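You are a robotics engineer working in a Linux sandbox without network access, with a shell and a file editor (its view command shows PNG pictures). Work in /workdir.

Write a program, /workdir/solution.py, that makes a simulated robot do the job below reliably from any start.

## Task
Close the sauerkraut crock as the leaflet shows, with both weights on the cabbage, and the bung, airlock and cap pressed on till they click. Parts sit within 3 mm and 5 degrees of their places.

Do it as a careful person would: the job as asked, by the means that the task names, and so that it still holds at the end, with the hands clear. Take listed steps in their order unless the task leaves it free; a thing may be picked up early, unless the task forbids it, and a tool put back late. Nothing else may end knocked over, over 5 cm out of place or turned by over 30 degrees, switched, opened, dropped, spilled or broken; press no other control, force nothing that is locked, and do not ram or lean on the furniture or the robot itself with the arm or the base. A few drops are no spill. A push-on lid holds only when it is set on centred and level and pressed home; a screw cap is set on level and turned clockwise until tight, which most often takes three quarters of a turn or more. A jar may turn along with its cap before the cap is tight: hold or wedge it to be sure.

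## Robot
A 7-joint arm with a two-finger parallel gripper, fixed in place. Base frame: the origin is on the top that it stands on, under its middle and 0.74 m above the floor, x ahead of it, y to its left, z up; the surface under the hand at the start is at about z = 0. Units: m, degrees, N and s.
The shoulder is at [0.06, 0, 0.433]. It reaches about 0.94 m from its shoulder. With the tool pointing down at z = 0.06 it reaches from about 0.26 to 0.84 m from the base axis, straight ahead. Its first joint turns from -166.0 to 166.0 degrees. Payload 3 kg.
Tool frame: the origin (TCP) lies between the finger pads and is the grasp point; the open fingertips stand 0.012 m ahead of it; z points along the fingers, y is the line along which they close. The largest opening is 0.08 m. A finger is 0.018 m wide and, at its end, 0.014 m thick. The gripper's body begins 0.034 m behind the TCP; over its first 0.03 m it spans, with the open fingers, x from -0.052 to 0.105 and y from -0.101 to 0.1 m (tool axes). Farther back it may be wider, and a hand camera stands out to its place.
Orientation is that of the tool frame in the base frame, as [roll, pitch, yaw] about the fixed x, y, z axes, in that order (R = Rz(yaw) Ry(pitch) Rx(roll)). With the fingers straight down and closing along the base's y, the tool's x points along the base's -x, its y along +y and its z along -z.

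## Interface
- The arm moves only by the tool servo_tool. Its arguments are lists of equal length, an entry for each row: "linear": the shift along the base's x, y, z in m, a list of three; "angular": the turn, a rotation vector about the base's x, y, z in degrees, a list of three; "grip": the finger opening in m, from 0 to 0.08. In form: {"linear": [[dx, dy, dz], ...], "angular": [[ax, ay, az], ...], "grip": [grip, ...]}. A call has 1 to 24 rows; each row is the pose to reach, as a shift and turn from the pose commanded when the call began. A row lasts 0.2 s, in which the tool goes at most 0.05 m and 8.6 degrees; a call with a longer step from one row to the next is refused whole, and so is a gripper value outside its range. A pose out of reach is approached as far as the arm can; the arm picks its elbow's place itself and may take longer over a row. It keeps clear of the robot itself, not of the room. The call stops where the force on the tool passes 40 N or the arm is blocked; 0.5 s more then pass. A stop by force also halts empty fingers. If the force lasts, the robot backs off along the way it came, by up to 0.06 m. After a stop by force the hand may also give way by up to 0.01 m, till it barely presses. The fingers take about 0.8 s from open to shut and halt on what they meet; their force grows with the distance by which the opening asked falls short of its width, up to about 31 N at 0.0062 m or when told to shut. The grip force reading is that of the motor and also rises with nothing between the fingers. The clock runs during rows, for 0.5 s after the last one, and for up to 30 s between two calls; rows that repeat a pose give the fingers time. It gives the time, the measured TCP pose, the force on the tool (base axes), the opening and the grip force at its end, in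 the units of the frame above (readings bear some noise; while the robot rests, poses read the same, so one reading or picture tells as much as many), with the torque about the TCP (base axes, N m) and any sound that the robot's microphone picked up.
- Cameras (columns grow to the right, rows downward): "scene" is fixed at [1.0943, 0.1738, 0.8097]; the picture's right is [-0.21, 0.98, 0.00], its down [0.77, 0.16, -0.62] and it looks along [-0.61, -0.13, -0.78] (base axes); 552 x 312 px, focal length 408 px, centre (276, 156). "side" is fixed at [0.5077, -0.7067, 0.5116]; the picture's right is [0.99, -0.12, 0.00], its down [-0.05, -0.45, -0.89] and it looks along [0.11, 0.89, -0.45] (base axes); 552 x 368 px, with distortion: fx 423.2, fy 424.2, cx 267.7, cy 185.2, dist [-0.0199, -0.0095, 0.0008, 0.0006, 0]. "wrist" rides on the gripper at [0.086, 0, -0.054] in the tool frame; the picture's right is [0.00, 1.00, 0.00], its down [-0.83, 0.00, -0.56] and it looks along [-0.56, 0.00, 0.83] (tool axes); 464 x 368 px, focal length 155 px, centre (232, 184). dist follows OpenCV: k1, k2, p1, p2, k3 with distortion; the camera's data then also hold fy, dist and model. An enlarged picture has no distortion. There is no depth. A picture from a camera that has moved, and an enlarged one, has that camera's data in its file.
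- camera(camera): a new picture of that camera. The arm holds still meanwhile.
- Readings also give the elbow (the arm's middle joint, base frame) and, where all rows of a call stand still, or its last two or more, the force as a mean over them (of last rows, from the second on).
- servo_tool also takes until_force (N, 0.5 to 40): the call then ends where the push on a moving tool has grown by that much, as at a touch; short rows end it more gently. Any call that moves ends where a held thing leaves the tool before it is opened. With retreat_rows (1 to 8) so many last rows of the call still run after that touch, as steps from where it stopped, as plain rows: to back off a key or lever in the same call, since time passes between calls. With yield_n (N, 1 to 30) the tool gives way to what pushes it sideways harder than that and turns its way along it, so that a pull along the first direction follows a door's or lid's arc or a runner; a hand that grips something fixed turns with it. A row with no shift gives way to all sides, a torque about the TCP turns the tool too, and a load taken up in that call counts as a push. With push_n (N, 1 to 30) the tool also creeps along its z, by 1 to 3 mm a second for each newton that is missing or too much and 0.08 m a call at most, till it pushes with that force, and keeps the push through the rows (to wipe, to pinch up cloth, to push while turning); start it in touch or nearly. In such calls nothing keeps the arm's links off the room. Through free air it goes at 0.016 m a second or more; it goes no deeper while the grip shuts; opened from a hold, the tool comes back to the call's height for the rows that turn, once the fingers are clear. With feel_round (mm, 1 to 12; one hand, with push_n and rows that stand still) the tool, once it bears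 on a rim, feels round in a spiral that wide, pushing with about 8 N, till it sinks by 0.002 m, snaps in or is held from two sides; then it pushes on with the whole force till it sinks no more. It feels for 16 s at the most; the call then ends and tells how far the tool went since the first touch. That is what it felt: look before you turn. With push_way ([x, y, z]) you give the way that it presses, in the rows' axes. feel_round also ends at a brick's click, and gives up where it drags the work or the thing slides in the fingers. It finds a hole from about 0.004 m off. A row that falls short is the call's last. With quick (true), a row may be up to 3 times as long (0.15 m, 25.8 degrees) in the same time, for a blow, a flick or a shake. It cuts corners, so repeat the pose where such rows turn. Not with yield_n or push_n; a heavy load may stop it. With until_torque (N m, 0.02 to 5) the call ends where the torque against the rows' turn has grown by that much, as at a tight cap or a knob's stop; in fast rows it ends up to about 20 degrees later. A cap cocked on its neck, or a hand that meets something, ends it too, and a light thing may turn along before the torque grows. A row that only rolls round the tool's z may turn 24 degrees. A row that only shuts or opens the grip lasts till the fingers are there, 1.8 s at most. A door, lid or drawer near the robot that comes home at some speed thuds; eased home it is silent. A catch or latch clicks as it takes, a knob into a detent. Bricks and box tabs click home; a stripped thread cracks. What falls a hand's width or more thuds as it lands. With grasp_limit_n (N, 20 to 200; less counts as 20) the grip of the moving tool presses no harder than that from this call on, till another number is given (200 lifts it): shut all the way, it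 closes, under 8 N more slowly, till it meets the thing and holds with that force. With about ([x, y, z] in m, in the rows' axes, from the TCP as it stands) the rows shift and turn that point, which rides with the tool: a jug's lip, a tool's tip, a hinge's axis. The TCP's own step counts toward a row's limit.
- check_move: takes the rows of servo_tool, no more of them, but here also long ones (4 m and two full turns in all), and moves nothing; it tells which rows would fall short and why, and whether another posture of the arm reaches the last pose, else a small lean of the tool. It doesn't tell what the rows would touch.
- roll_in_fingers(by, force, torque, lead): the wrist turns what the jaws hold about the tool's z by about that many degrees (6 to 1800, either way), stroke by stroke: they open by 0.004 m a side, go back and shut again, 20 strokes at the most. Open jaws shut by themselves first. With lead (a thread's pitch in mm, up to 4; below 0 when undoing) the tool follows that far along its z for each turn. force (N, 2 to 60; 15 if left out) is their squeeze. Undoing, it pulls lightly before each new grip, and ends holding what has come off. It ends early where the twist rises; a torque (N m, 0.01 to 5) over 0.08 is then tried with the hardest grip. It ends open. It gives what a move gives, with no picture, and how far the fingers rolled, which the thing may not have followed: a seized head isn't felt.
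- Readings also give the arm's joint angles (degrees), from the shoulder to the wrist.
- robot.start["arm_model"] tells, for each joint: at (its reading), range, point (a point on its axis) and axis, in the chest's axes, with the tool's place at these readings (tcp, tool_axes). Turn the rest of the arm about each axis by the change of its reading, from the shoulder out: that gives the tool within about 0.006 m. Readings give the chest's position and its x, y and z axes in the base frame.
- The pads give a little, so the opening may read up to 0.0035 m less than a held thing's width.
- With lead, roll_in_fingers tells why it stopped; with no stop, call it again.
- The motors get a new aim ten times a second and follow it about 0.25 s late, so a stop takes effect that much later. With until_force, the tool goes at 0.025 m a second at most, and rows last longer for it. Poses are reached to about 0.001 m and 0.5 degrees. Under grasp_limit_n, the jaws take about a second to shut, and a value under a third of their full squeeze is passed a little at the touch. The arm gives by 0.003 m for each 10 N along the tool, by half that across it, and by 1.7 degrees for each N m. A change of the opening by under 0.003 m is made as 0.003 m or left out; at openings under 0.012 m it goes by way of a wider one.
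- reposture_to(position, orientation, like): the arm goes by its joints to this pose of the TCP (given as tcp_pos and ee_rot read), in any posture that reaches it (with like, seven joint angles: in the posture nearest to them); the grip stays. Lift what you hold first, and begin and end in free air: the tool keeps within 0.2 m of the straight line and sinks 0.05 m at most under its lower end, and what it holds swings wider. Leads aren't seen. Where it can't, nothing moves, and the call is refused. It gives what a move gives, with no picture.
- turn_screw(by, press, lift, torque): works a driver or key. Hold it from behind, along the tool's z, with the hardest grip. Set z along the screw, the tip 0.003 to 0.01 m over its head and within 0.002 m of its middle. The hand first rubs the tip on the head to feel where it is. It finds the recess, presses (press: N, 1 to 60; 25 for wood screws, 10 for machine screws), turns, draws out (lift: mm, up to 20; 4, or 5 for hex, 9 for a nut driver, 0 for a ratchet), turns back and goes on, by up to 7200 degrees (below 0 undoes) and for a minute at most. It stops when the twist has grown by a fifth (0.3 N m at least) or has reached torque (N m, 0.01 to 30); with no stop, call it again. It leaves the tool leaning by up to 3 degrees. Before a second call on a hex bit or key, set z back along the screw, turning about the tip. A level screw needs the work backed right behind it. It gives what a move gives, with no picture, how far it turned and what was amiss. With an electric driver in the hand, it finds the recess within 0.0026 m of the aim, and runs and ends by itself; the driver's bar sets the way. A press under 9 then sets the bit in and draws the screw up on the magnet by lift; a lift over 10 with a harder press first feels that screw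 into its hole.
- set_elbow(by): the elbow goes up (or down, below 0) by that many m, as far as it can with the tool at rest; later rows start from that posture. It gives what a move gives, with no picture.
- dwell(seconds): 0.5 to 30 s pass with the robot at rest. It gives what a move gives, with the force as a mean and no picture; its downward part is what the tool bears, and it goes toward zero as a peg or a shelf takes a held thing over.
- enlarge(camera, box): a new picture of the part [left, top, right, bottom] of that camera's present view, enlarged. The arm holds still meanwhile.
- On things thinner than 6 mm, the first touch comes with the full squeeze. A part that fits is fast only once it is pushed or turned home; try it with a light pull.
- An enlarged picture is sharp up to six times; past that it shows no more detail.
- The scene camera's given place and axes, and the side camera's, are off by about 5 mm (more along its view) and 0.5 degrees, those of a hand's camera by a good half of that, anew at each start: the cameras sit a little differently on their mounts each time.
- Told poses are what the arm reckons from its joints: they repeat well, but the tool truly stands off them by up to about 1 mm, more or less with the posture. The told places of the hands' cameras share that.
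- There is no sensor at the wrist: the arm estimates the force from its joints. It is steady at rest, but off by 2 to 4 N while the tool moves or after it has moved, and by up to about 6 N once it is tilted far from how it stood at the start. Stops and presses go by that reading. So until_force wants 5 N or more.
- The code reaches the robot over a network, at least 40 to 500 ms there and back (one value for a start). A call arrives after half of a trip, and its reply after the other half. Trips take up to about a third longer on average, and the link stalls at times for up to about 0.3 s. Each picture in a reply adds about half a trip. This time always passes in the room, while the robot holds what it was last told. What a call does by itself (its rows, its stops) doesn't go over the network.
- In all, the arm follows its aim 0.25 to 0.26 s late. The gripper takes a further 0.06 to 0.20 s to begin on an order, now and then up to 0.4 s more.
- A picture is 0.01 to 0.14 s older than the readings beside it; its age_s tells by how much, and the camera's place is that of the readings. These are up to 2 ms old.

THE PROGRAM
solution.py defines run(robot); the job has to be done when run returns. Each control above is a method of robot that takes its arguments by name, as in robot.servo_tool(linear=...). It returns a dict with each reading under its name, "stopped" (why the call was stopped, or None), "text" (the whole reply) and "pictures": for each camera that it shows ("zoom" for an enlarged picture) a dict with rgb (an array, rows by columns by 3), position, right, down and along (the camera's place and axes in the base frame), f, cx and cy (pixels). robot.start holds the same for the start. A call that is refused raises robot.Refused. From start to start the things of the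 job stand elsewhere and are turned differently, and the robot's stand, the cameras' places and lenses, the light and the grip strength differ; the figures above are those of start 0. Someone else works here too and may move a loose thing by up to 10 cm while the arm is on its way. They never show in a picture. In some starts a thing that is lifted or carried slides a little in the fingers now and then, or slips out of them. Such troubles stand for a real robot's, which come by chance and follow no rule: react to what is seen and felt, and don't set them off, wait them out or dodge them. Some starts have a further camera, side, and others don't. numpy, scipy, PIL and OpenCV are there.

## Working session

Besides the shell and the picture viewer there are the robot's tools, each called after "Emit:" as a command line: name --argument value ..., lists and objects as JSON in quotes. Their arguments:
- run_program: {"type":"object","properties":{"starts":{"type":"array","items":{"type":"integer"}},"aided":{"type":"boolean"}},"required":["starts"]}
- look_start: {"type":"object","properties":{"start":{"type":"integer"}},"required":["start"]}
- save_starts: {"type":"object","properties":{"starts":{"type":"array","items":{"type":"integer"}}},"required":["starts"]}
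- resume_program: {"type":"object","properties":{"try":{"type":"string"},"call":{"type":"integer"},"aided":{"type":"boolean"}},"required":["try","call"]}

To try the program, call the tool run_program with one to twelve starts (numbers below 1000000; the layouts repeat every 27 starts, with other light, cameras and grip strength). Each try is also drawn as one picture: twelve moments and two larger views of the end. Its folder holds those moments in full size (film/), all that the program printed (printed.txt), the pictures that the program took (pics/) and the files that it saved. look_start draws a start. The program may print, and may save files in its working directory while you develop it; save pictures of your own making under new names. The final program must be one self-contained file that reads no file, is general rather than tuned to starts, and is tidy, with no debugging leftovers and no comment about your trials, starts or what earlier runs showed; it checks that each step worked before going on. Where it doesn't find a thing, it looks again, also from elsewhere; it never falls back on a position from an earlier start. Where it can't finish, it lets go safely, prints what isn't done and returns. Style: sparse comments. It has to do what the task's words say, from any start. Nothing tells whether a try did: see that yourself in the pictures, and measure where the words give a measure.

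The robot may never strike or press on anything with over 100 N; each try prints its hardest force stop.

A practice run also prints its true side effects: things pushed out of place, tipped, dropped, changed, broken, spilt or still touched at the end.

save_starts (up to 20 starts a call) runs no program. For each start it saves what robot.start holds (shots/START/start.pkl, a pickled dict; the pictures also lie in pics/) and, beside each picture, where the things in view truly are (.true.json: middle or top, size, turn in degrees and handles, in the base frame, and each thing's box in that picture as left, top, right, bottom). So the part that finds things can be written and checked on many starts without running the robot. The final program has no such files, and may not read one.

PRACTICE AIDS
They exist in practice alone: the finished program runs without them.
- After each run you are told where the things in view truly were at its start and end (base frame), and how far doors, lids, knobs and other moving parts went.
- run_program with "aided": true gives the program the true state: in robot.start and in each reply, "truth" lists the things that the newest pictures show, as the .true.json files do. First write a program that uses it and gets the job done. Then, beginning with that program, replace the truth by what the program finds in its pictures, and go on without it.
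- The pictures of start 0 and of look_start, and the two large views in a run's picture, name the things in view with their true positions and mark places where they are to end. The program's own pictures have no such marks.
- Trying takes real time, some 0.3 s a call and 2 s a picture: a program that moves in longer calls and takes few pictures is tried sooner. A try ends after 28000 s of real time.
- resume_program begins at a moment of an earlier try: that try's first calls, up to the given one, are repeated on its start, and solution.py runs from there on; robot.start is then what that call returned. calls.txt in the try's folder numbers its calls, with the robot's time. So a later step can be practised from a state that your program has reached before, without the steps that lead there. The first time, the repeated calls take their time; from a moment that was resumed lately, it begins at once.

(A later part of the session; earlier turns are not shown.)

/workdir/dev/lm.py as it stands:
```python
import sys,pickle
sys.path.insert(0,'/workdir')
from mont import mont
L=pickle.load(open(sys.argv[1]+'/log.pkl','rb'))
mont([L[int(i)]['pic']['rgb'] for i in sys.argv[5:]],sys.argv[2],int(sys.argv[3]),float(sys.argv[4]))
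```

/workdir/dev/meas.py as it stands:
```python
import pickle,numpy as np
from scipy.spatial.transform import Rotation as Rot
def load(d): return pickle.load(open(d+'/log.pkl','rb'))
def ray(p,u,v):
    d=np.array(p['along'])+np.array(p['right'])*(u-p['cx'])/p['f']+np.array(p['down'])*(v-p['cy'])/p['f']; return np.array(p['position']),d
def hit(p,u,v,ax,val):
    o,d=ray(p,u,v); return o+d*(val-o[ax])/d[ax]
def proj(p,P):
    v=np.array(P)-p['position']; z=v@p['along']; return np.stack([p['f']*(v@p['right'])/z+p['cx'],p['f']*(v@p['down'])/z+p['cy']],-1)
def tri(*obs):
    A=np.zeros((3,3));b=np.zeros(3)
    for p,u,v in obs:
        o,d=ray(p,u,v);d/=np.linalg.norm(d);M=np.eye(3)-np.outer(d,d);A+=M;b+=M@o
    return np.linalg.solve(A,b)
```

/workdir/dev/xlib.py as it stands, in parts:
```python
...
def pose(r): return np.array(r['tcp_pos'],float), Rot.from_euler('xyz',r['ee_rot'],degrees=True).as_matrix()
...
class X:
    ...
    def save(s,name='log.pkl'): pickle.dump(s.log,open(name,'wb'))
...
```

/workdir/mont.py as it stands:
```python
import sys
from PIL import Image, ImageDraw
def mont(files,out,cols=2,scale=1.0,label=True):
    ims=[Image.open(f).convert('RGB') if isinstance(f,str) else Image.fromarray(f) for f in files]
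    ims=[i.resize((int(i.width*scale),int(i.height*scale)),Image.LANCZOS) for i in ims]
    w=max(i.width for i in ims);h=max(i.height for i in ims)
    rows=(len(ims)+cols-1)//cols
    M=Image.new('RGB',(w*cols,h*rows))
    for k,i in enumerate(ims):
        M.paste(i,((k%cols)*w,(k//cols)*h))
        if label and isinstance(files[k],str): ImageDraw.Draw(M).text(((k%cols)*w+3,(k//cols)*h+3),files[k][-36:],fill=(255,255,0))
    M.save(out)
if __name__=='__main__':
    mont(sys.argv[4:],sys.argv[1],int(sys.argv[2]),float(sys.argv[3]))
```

Emit:
run_program --starts '[6]' --aided true

```text
start 6: the program ran to its end; ended at 204 s after 221 calls; force stops 0; side effects: none; picture: runs/006_start6/film.png
truly, at the start (base frame, m): sauerkraut crock middle [0.395, 0.38, 0.058], turned 12.0 degrees; half moon weight middle [0.241, 0.638, 0.024], turned 86.0 degrees; half moon weight middle [0.235, 0.546, 0.024], turned -94.0 degrees; wooden crock cover middle [0.386, 0.582, 0.025], turned -94.0 degrees; airlock bell middle [0.314, 0.211, 0.029], turned 57.0 degrees; rubber bung middle [0.26, 0.23, 0.022], turned -90.0 degrees; clear airlock middle [0.414, 0.214, 0.019], turned 1.0 degrees; airlock dust cap middle [0.265, 0.138, 0.014], turned -42.0 degrees; airlock board middle [0.3, 0.195, 0.014], turned -90.0 degrees; crock leaflet middle [0.615, 0.455, 0.133], turned -89.0 degrees
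truly, at the end (base frame, m): sauerkraut crock middle [0.395, 0.38, 0.058], turned 12.0 degrees; half moon weight middle [0.426, 0.387, 0.088], turned 12.0 degrees; half moon weight middle [0.364, 0.374, 0.088], turned -168.0 degrees; wooden crock cover middle [0.395, 0.38, 0.125], turned -93.0 degrees; airlock bell middle [0.453, 0.379, 0.134], turned 65.0 degrees; rubber bung middle [0.395, 0.38, 0.137], turned -90.0 degrees; clear airlock middle [0.35, 0.383, 0.149], turned 84.0 degrees; airlock dust cap middle [0.399, 0.38, 0.156], turned -13.0 degrees; crock leaflet middle [0.615, 0.455, 0.133], turned -89.0 degrees; airlock board middle [0.307, 0.198, 0.014], turned -90.0 degrees; crock lid board middle [0.318, 0.586, 0.004], turned -94.0 degrees
3.3]
ft_torque: [0.39, 0.34, 0.29]
gripper_width: 0.0363
finger_force: 39.8
joint angles: [66.9, 24.8, 0.8, 131.7, -83.8, 70.9, -25.2]
elbow: [0.14, 0.1911, 0.6851]
joints allow a turn about the tool's z of: [140.0, -180.0]
chest position: [-0.0001, -0.0, 0.4329]
chest axes: [[1.0, 0.0, 0.0], [0.0, 1.0, 0.0], [0.0, 0.0, 1.0]]
stopped in row 5: the force on the tool changed by as much as was asked; the commanded pose now lies on the row's line, as far along as the tool got
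t: 138.0
tcp_pos: [0.3948, 0.3809, 0.2192]
ee_rot: [179.0, -69.8, -19.1]
ft_force: [3.5, -1.0, 3.3]
ft_torque: [0.39, 0.34, 0.29]
gripper_width: 0.0363
finger_force: 39.8
joint angles: [66.9, 24.8, 0.8, 131.7, -83.8, 70.9, -25.2]
elbow: [0.14, 0.1911, 0.6851]
joints allow a turn about the tool's z of: [140.0, -180.0]
chest position: [-0.0001, -0.0, 0.4329]
chest axes: [[1.0, 0.0, 0.0], [0.0, 1.0, 0.0], [0.0, 0.0, 1.0]]
stopped in row 5: the force on the tool changed by as much as was asked; the commanded pose now lies on the row's line, as far along as the tool got
[{'name': 'clear airlock', 'centre': [0.378, 0.38, 0.186], 'size': [0.038, 0.038, 0.088], 'yaw': 91.0, 'tilt': 24, 'foot_top_z': [0.137, 0.234]}]
gripped [0.3233, 0.2144, 0.0514] [-0.8, 0.3, -0.7] 0.0217 40.1 None []
lifted [0.3226, 0.2135, 0.2997] [-0.1, 0.4, -1.8] 0.0217 39.6 None []
put [0.3955, 0.3796, 0.2309] [-0.8, 0.3, 0.3] 0.0217 39.7 None []
[{'name': 'airlock bell', 'centre': [0.453, 0.379, 0.134], 'size': [0.023, 0.022, 0.042], 'yaw': 65.0, 'tilt': 90, 'foot_top_z': [0.12, 0.148]}]
no ik [0.273 0.141 0.3  ]
gripped [0.2733, 0.1408, 0.022] [0.7, -0.2, -1.0] 0.0445 40.1 None []
lifted [0.2736, 0.1415, 0.1463] [-1.5, 1.4, -0.9] 0.0444 39.3 None []
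put [0.3949, 0.3798, 0.2145] [0.1, -0.1, 0.0] 0.0445 40.1 None []
[{'name': 'airlock dust cap', 'centre': [0.395, 0.38, 0.207], 'size': [0.046, 0.046, 0.011], 'yaw': -12.0, 'tilt': 0, 'foot_top_z': [0.201, 0.212]}]
t: 200.2
tcp_pos: [0.3951, 0.3796, 0.1944]
ee_rot: [179.6, 0.1, -130.2]
ft_force: [-0.9, -0.8, 0.0]
ft_torque: [0.17, 0.02, 0.12]
gripper_width: 0.0445
finger_force: 39.7
joint angles: [46.4, 17.6, 2.0, 136.1, -0.5, 26.2, -1.1]
elbow: [0.1779, 0.128, 0.7091]
joints allow a turn about the tool's z of: [160.0, -250.0]
chest position: [-0.0001, -0.0, 0.4329]
chest axes: [[1.0, 0.0, 0.0], [0.0, 1.0, 0.0], [0.0, 0.0, 1.0]]
[{'name': 'airlock dust cap', 'centre': [0.399, 0.38, 0.156], 'size': [0.046, 0.046, 0.011], 'yaw': -13.0, 'tilt': 28, 'foot_top_z': [0.139, 0.174]}]
```

```bash
cd /workdir; R=runs/006_start6; grep -v -E "^(chest|elbow|joints allow|ft_torque|t:|ee_rot|finger_force)" $R/printed.txt | cut -c1-330 | head -62; python3 -c "
import pickle
print([(i,l['tag'],l['cam']) for i,l in enumerate(pickle.load(open('$R/log.pkl','rb')))])"
```

```text
gripped [0.2405, 0.6341, 0.0341] [-1.4, 0.1, -1.2] 0.0196 40.0 None []
lifted [0.2405, 0.6339, 0.2997] [-0.4, 0.7, -1.9] 0.0196 39.6 None []
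STOP t: 23.6
tcp_pos: [0.4232, 0.3867, 0.0981]
ft_force: [0.4, 0.3, -1.3]
gripper_width: 0.0196
joint angles: [47.6, 34.7, -0.7, 127.7, 2.1, 17.6, 33.4]
stopped in row 9: the force on the tool changed by as much as was asked; the commanded pose now lies on the row's line, as far along as the tool got
put [0.4232, 0.3867, 0.0981] [0.4, 0.3, -1.3] 0.0196 39.9 stopped in row 9: the force on the tool changed by as much as was asked; the commanded pose now lies on the row's line, as far along as the tool got []
[{'name': 'half moon weight', 'centre': [0.426, 0.387, 0.088], 'size': [0.06, 0.124, 0.031], 'yaw': 12.0, 'tilt': 0, 'foot_top_z': [0.072, 0.103]}, {'name': 'half moon weight', 'centre': [0.235, 0.546, 0.024], 'size': [0.06, 0.124, 0.031], 'yaw': -94.0, 'tilt': 0, 'foot_top_z': [0.008, 0.039]}]
gripped [0.2358, 0.55, 0.0345] [-1.5, -0.8, 2.4] 0.0196 39.6 None []
lifted [0.2353, 0.55, 0.2996] [0.2, 0.1, -2.1] 0.0196 40.7 None []
STOP t: 47.5
tcp_pos: [0.3683, 0.3747, 0.0985]
ft_force: [-0.8, -0.5, 1.2]
gripper_width: 0.0196
joint angles: [53.9, 30.8, -2.3, 136.7, 6.3, 12.3, 33.7]
stopped in row 9: the force on the tool changed by as much as was asked; the commanded pose now lies on the row's line, as far along as the tool got
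put [0.3683, 0.3747, 0.0985] [-0.8, -0.5, 1.2] 0.0196 40.2 stopped in row 9: the force on the tool changed by as much as was asked; the commanded pose now lies on the row's line, as far along as the tool got []
[{'name': 'half moon weight', 'centre': [0.426, 0.387, 0.088], 'size': [0.06, 0.124, 0.031], 'yaw': 12.0, 'tilt': 0, 'foot_top_z': [0.072, 0.103]}, {'name': 'half moon weight', 'centre': [0.364, 0.374, 0.088], 'size': [0.06, 0.124, 0.031], 'yaw': -168.0, 'tilt': 0, 'foot_top_z': [0.072, 0.103]}]
gripped [0.3849, 0.582, 0.0386] [1.2, -0.1, -0.2] 0.0433 40.6 None []
lifted [0.3852, 0.5814, 0.2995] [-0.3, 0.5, -2.5] 0.0433 39.8 None []
STOP t: 79.8
tcp_pos: [0.3946, 0.3796, 0.1385]
ft_force: [-0.5, -0.8, -1.5]
gripper_width: 0.0433
joint angles: [46.6, 26.1, 1.7, 134.6, -2.5, 19.3, 0.2]
stopped in row 11: the force on the tool changed by as much as was asked; the commanded pose now lies on the row's line, as far along as the tool got
put [0.3946, 0.3796, 0.1385] [-0.5, -0.8, -1.5] 0.0433 40.0 stopped in row 11: the force on the tool changed by as much as was asked; the commanded pose now lies on the row's line, as far along as the tool got []
[{'name': 'wooden crock cover', 'centre': [0.395, 0.38, 0.125], 'size': [0.152, 0.152, 0.033], 'yaw': -93.0, 'tilt': 0, 'foot_top_z': [0.108, 0.141]}]
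gripped [0.2603, 0.23, 0.0382] [-1.1, -0.4, -0.2] 0.0244 39.9 None []
lifted [0.2612, 0.2304, 0.2997] [0.8, 0.2, -0.6] 0.0243 40.0 None []
STOP t: 104.6
tcp_pos: [0.3952, 0.3798, 0.1542]
ft_force: [-1.1, 1.4, 0.8]
gripper_width: 0.0293
joint angles: [47.9, 23.8, 0.6, 134.9, -0.9, 21.7, -0.4]
stopped in row 9: the force on the tool changed by as much as was asked; the commanded pose now lies on the row's line, as far along as the tool got
put [0.3952, 0.3798, 0.1542] [-1.1, 1.4, 0.8] 0.0293 39.8 stopped in row 9: the force on the tool changed by as much as was asked; the commanded pose now lies on the row's line, as far along as the tool got []
[{'name': 'rubber bung', 'centre': [0.395, 0.379, 0.139], 'size': [0.031, 0.031, 0.028], 'yaw': -89.0, 'tilt': 1, 'foot_top_z': [0.124, 0.153]}]
STOP t: 106.6
tcp_pos: [0.3955, 0.3803, 0.1544]
ft_force: [-0.2, 0.3, 0.4]
gripper_width: 0.0293
joint angles: [47.8, 23.8, 0.7, 134.7, -1.0, 21.8, -0.3]
stopped in row 5: the force on the tool changed by as much as was asked; the commanded pose now lies on the row's line, as far along as the tool got
tcp_pos: [0.3955, 0.3803, 0.1544]
ft_force: [-0.2, 0.3, 0.4]
gripper_width: 0.0293
joint angles: [47.8, 23.8, 0.7, 134.7, -1.0, 21.8, -0.3]
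stopped in row 5: the force on the tool changed by as much as was asked; the commanded pose now lies on the row's line, as far along as the tool got
[{'name': 'rubber bung', 'centre': [0.395, 0.38, 0.138], 'size': [0.031, 0.031, 0.028], 'yaw': -89.0, 'tilt': 0, 'foot_top_z': [0.124, 0.152]}]
{'name': 'clear airlock', 'centre': [0.414, 0.214, 0.019], 'size': [0.038, 0.038, 0.088], 'yaw': 1.0, 'tilt': 90, 'foot_top_z': [-0.005, 0.043]}
gripped [0.4143, 0.1895, 0.022] [-2.1, 0.5, 12.3] 0.0363 40.0 None []
lifted [0.4136, 0.1888, 0.2961] [-1.1, 0.2, -0.6] 0.0363 39.9 None []
STOP t: 135.9
tcp_pos: [0.396, 0.3805, 0.2199]
ft_force: [3.4, -1.4, 1.7]
gripper_width: 0.0363
joint angles: [67.0, 24.8, 0.6, 131.7, -83.9, 70.9, -25.3]
heard: snap
stopped in row 7: the force on the tool changed by as much as was asked; the commanded pose now lies on the row's line, as far along as the tool got
[(0, 'pre', 'wrist'), (1, 'held0', 'wrist'), (2, 'held', 'wrist'), (3, 'held', 'side'), (4, 'hover', 'wrist'), (5, 'hover', 'side'), (6, 'pre', 'wrist'), (7, 'held0', 'wrist'), (8, 'held', 'wrist'), (9, 'held', 'side'), (10, 'hover', 'wrist'), (11, 'hover', 'side'), (12, 'weights in', 'wrist'), (13, 'pre', 'wrist'), (14, 'held0', 'wrist'), (15, 'held', 'wrist'), (16, 'held', 'side'), (17, 'under', 'side'), (18, 'under', 'scene'), (19, 'hover', 'wrist'), (20, 'hover', 'side'), (21, 'pre', 'wrist'), (22, 'held0', 'wrist'), (23, 'held', 'wrist'), (24, 'held', 'side'), (25, 'hover', 'wrist'), (26, 'hover', 'side'), (27, 'bung in', 'wrist'), (28, 'bung in', 'side'), (29, 'pre', 'wrist'), (30, 'held0', 'wrist'), (31, 'held', 'wrist'), (32, 'held', 'side'), (33, 'hover', 'wrist'), (34, 'hover', 'side'), (35, 'lock in', 'wrist'), (36, 'lock in', 'side'), (37, 'lock in', 'wrist'), (38, 'pre', 'wrist'),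 (39, 'held0', 'wrist'), (40, 'held', 'wrist'), (41, 'held', 'side'), (42, 'hover', 'wrist'), (43, 'hover', 'side'), (44, 'bell in', 'wrist'), (45, 'bell in', 'side'), (46, 'pre', 'wrist'), (47, 'held0', 'wrist'), (48, 'held', 'wrist'), (49, 'held', 'side'), (50, 'under', 'side'), (51, 'under', 'scene'), (52, 'hover', 'wrist'), (53, 'hover', 'side'), (54, 'cap in', 'side')]
```

```bash
cd /workdir; python3 dev/lm.py runs/006_start6 /tmp/a.png 4 0.85 0 1 4 12 13 15 17 19 21 23 25 27 28 30 31 33 34 35 36 39 40 47 50 52
```

```text
(no output)
```

View /tmp/a.png

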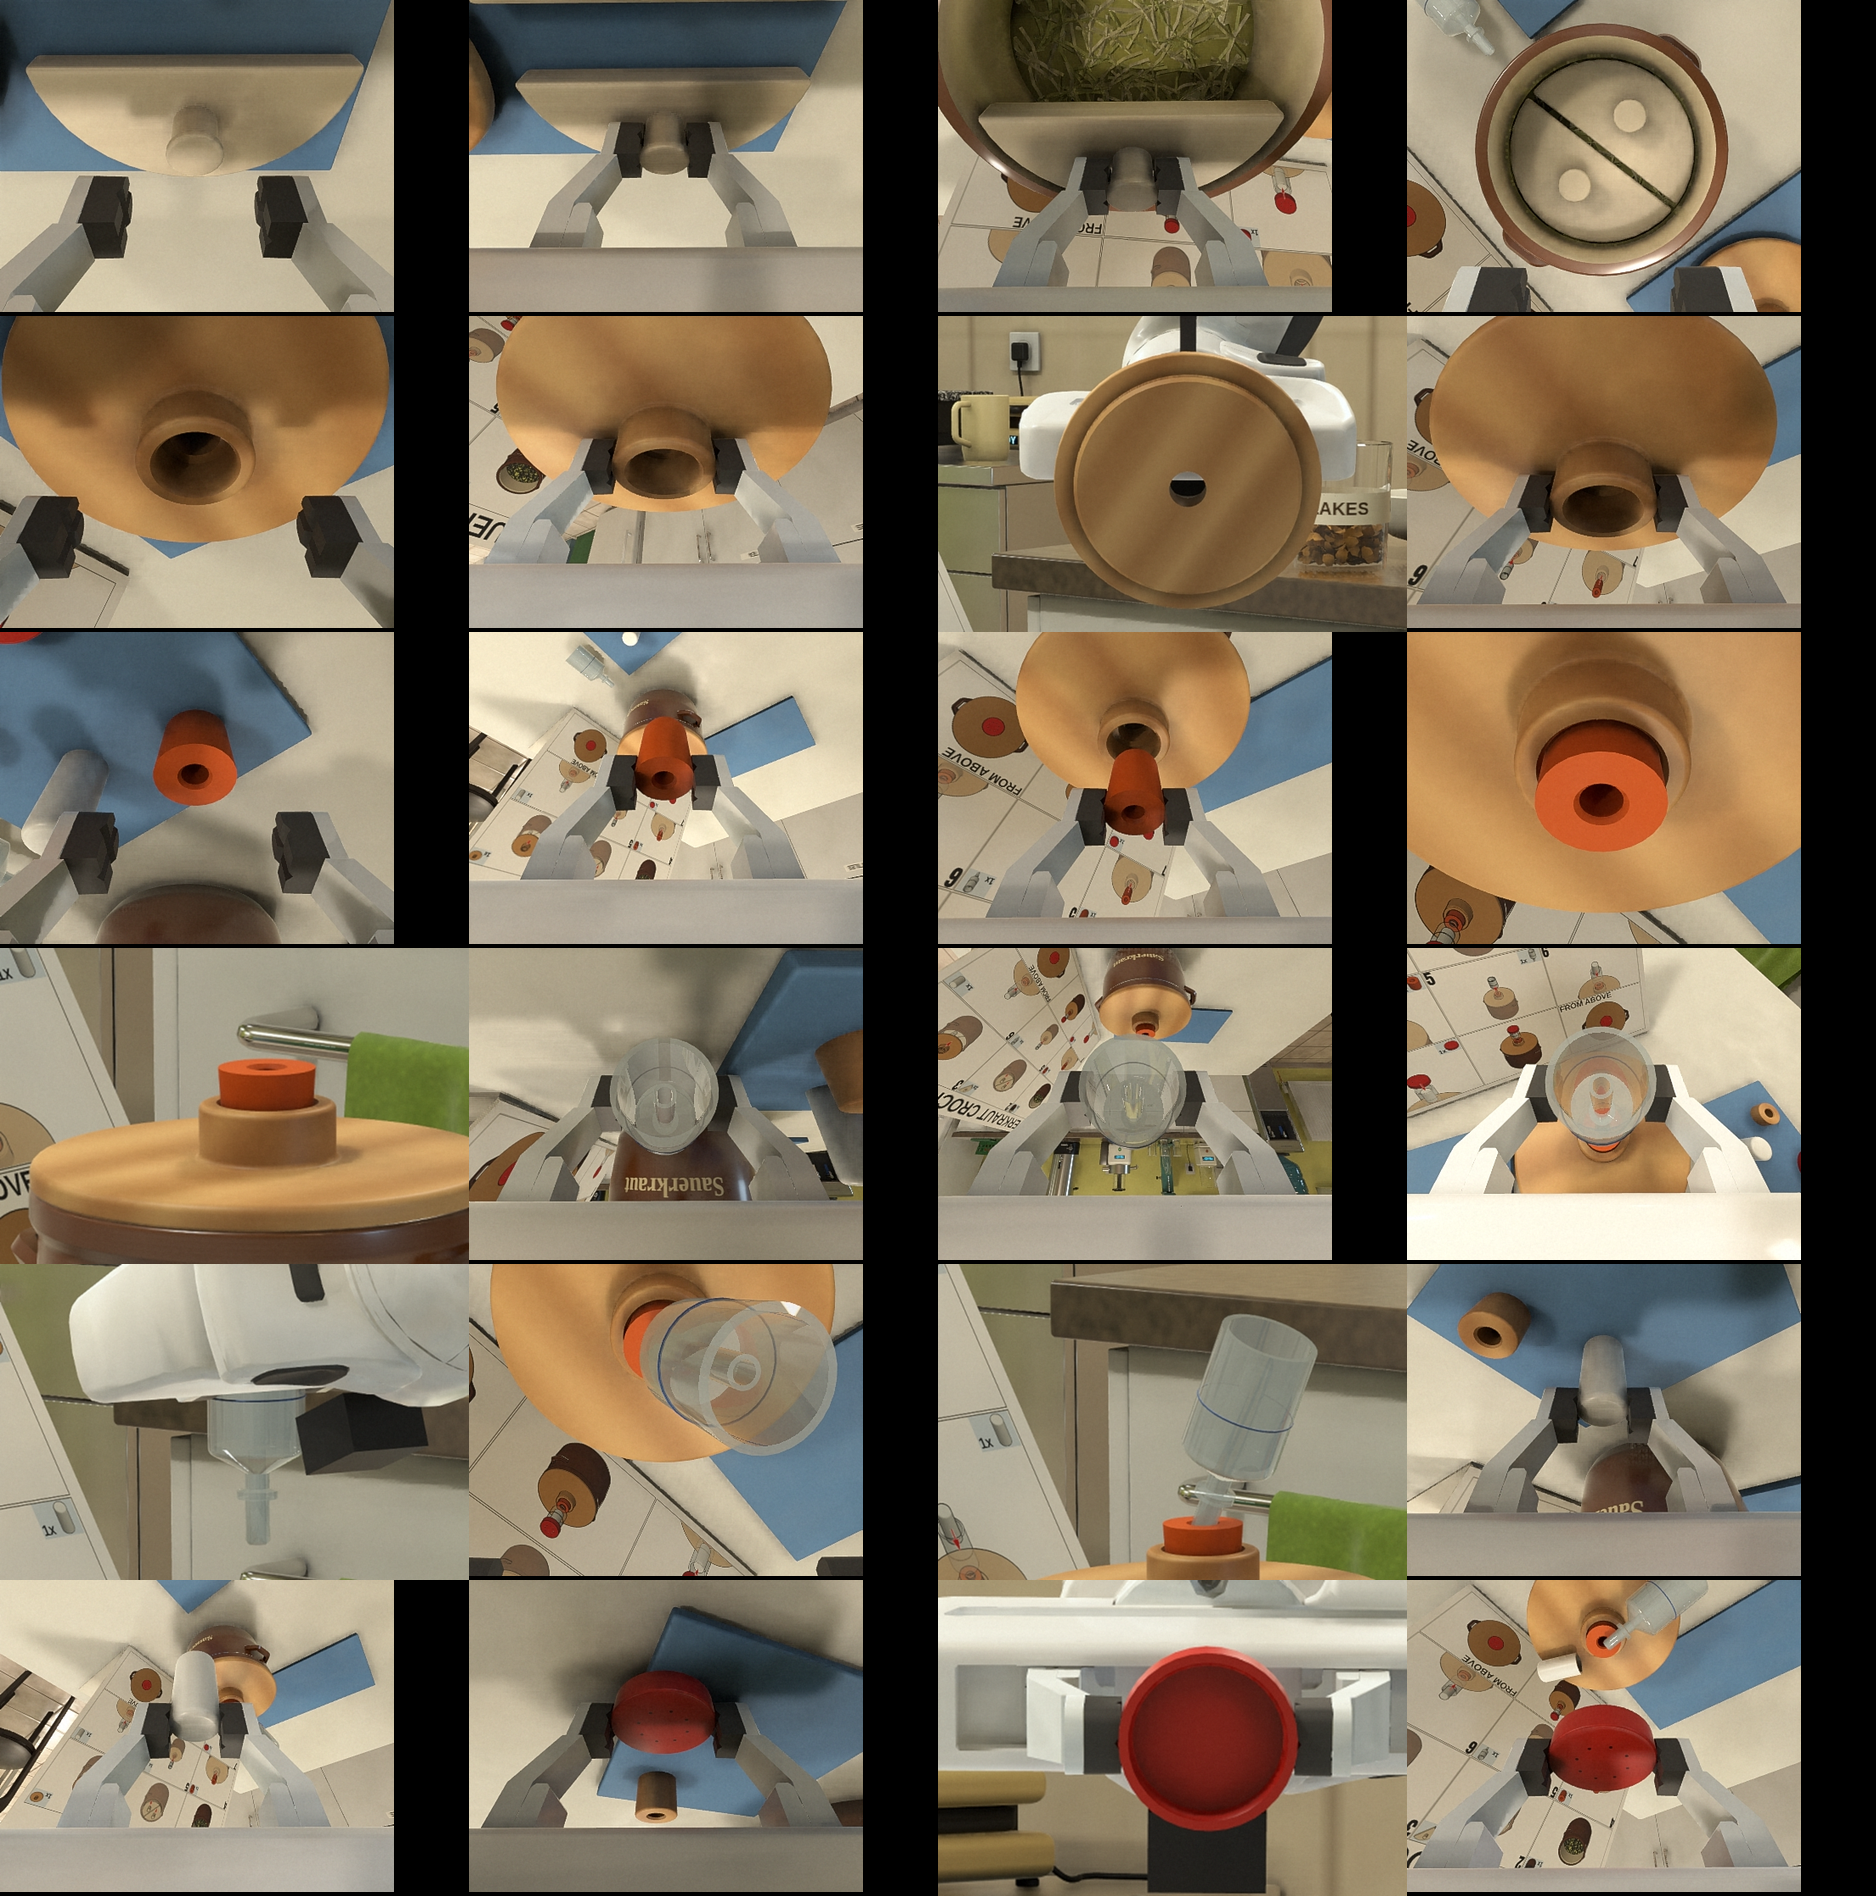

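```bash
cd /workdir; cat > /tmp/m.py <<'EOF'
import sys,json,cv2; sys.path.insert(0,'/workdir/dev')
from meas import *
from PIL import Image
np.set_printoptions(precision=1,suppress=True)
def pic(f):
    p=json.load(open(f+'.json')); p={k:np.array(v) if isinstance(v,list) else v for k,v in p.items()}; p['rgb']=np.array(Image.open(f+'.png').convert('RGB')); return p
A=pic('runs/002_start0/pics/001_zoom');B=pic('runs/002_start0/pics/006_zoom')
R=Rot.from_euler('z',46,degrees=True).as_matrix(); c=np.array([.3,.323,0])
s=1.3
for n,a,b in [('topR',(499,33),(1356-717,1150-966)),('botL',(279,443),(948-717,1160-966))]:
    print(n,1000*(tri((A,a[0]/s,a[1]/s),(B,b[0]/s,b[1]/s))-c)@R)
print('topL',1000*(hit(A,116/s,116/s,2,.264)-c)@R,'botR',1000*(hit(B,(1176-717)/s,(1368-966)/s,2,.002)-c)@R)
u,v=np.meshgrid(np.arange(-230,230)/1000,np.arange(320,-20,-1)/1000)
out=[]
L=load('runs/005_start9')
for p,cc,yaw in [(A,c,46),(B,c,46),(load('runs/005_start17')[4]['pic'],[.328,.412,0],45),(load('runs/005_start10')[0]['pic'],[.042,.505,0],90)]:
    a=np.radians(28); R=Rot.from_euler('z',yaw,degrees=True).as_matrix()
    P=np.stack([u,-.0965+v*np.sin(a),v*np.cos(a)],-1)@R.T+cc
    q=proj(p,P).astype(np.float32); out.append(cv2.remap(p['rgb'],q[...,0],q[...,1],1))
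# stand, seen from above at z=0.1
for d in ('005_start6','005_start17','005_start10','005_start27'):
    p=load('runs/'+d)[0]['pic']; y,x=np.meshgrid(np.arange(230,-230,-1)/500,np.arange(170,-170,-1)/500)
    q=proj(p,np.stack([x,y,x*0+.1],-1)).astype(np.float32); im=cv2.remap(p['rgb'],q[...,0],q[...,1],1); im[::50]//=2; im[:,30::50]//=2; cv2.circle(im,(230,170),3,(255,0,0)); out.append(im)
Image.fromarray(np.vstack([np.hstack(out[:4]),np.hstack(out[4:])])).save('/tmp/a.png')
EOF
python3 /tmp/m.py
```

```text
topR [206.   48.6 264.1]
botL [-213.2 -106.2    8.4]
topL [-206.1   64.2  264. ] botR [209.2 -98.3   2. ]
```

View /tmp/a.png

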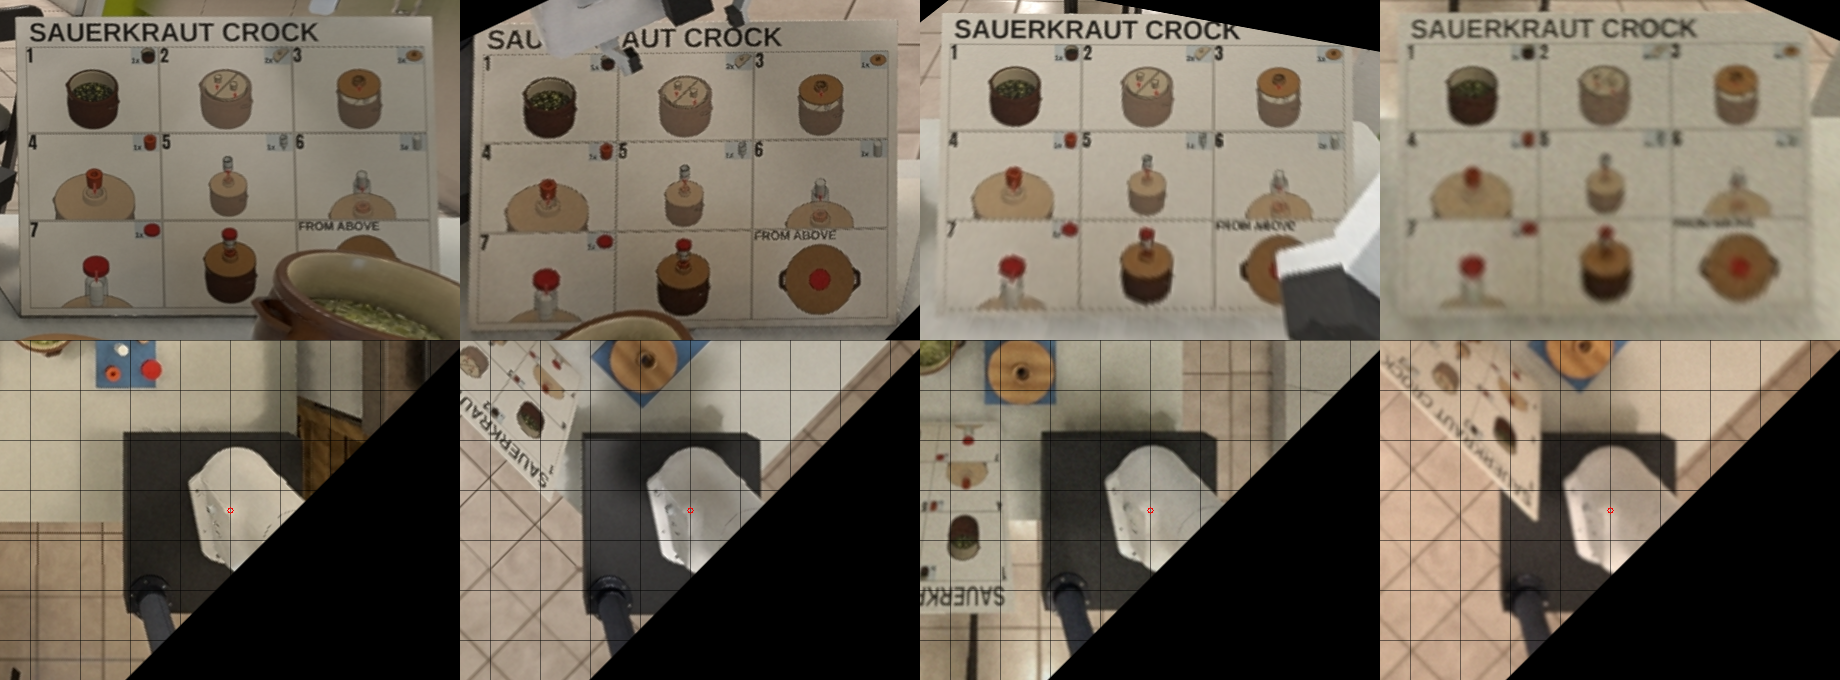

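```bash
cd /workdir; cat > /tmp/m.py <<'EOF'
import sys,json,cv2; sys.path.insert(0,'/workdir/dev')
from meas import *
from xlib import pose
np.set_printoptions(precision=2,suppress=True)
def mount(r,p):
    t,R=pose(r); A=np.array([p['right'],p['down'],p['along']]).T
    return np.r_[1000*(p['position']-t)@R, Rot.from_matrix(R.T@A@np.array([[0,1,0],[-.8268,0,-.5625],[-.5625,0,.8268]])).as_rotvec(degrees=True)]
M=np.array([mount(s,s['pictures']['wrist']) for s in (pickle.load(open(f'shots/{i}/start.pkl','rb')) for i in range(20))]);print(M.mean(0),M.std(0))
M=np.array([mount(l['last'],l['pic']) for l in load('runs/006_start6') if l['cam']=='wrist']);print(M.mean(0),M.std(0))
# finger corners
from PIL import Image
L=load('runs/005_start6')
ims=[cv2.resize(L[i]['pic']['rgb'],None,fx=2,fy=2,interpolation=cv2.INTER_CUBIC) for i in (8,9,10,11)]
Image.fromarray((255*(np.vstack([np.hstack(ims[:2]),np.hstack(ims[2:])])/255)**.6).astype(np.uint8)[200:]).save('/tmp/a.png')
print([L[i]['last']['gripper_width'] for i in (8,9,10,11)])
EOF
python3 /tmp/m.py
```

```text
[ 86.18   0.05 -54.44   0.03  -0.01   0.01] [0.23 0.25 0.15 0.06 0.05 0.06]
[ 86.29   0.12 -54.3   -0.01  -0.05   0.  ] [0.21 0.21 0.24 0.04 0.04 0.05]
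[0.0, 0.03, 0.08, 0.08]
```

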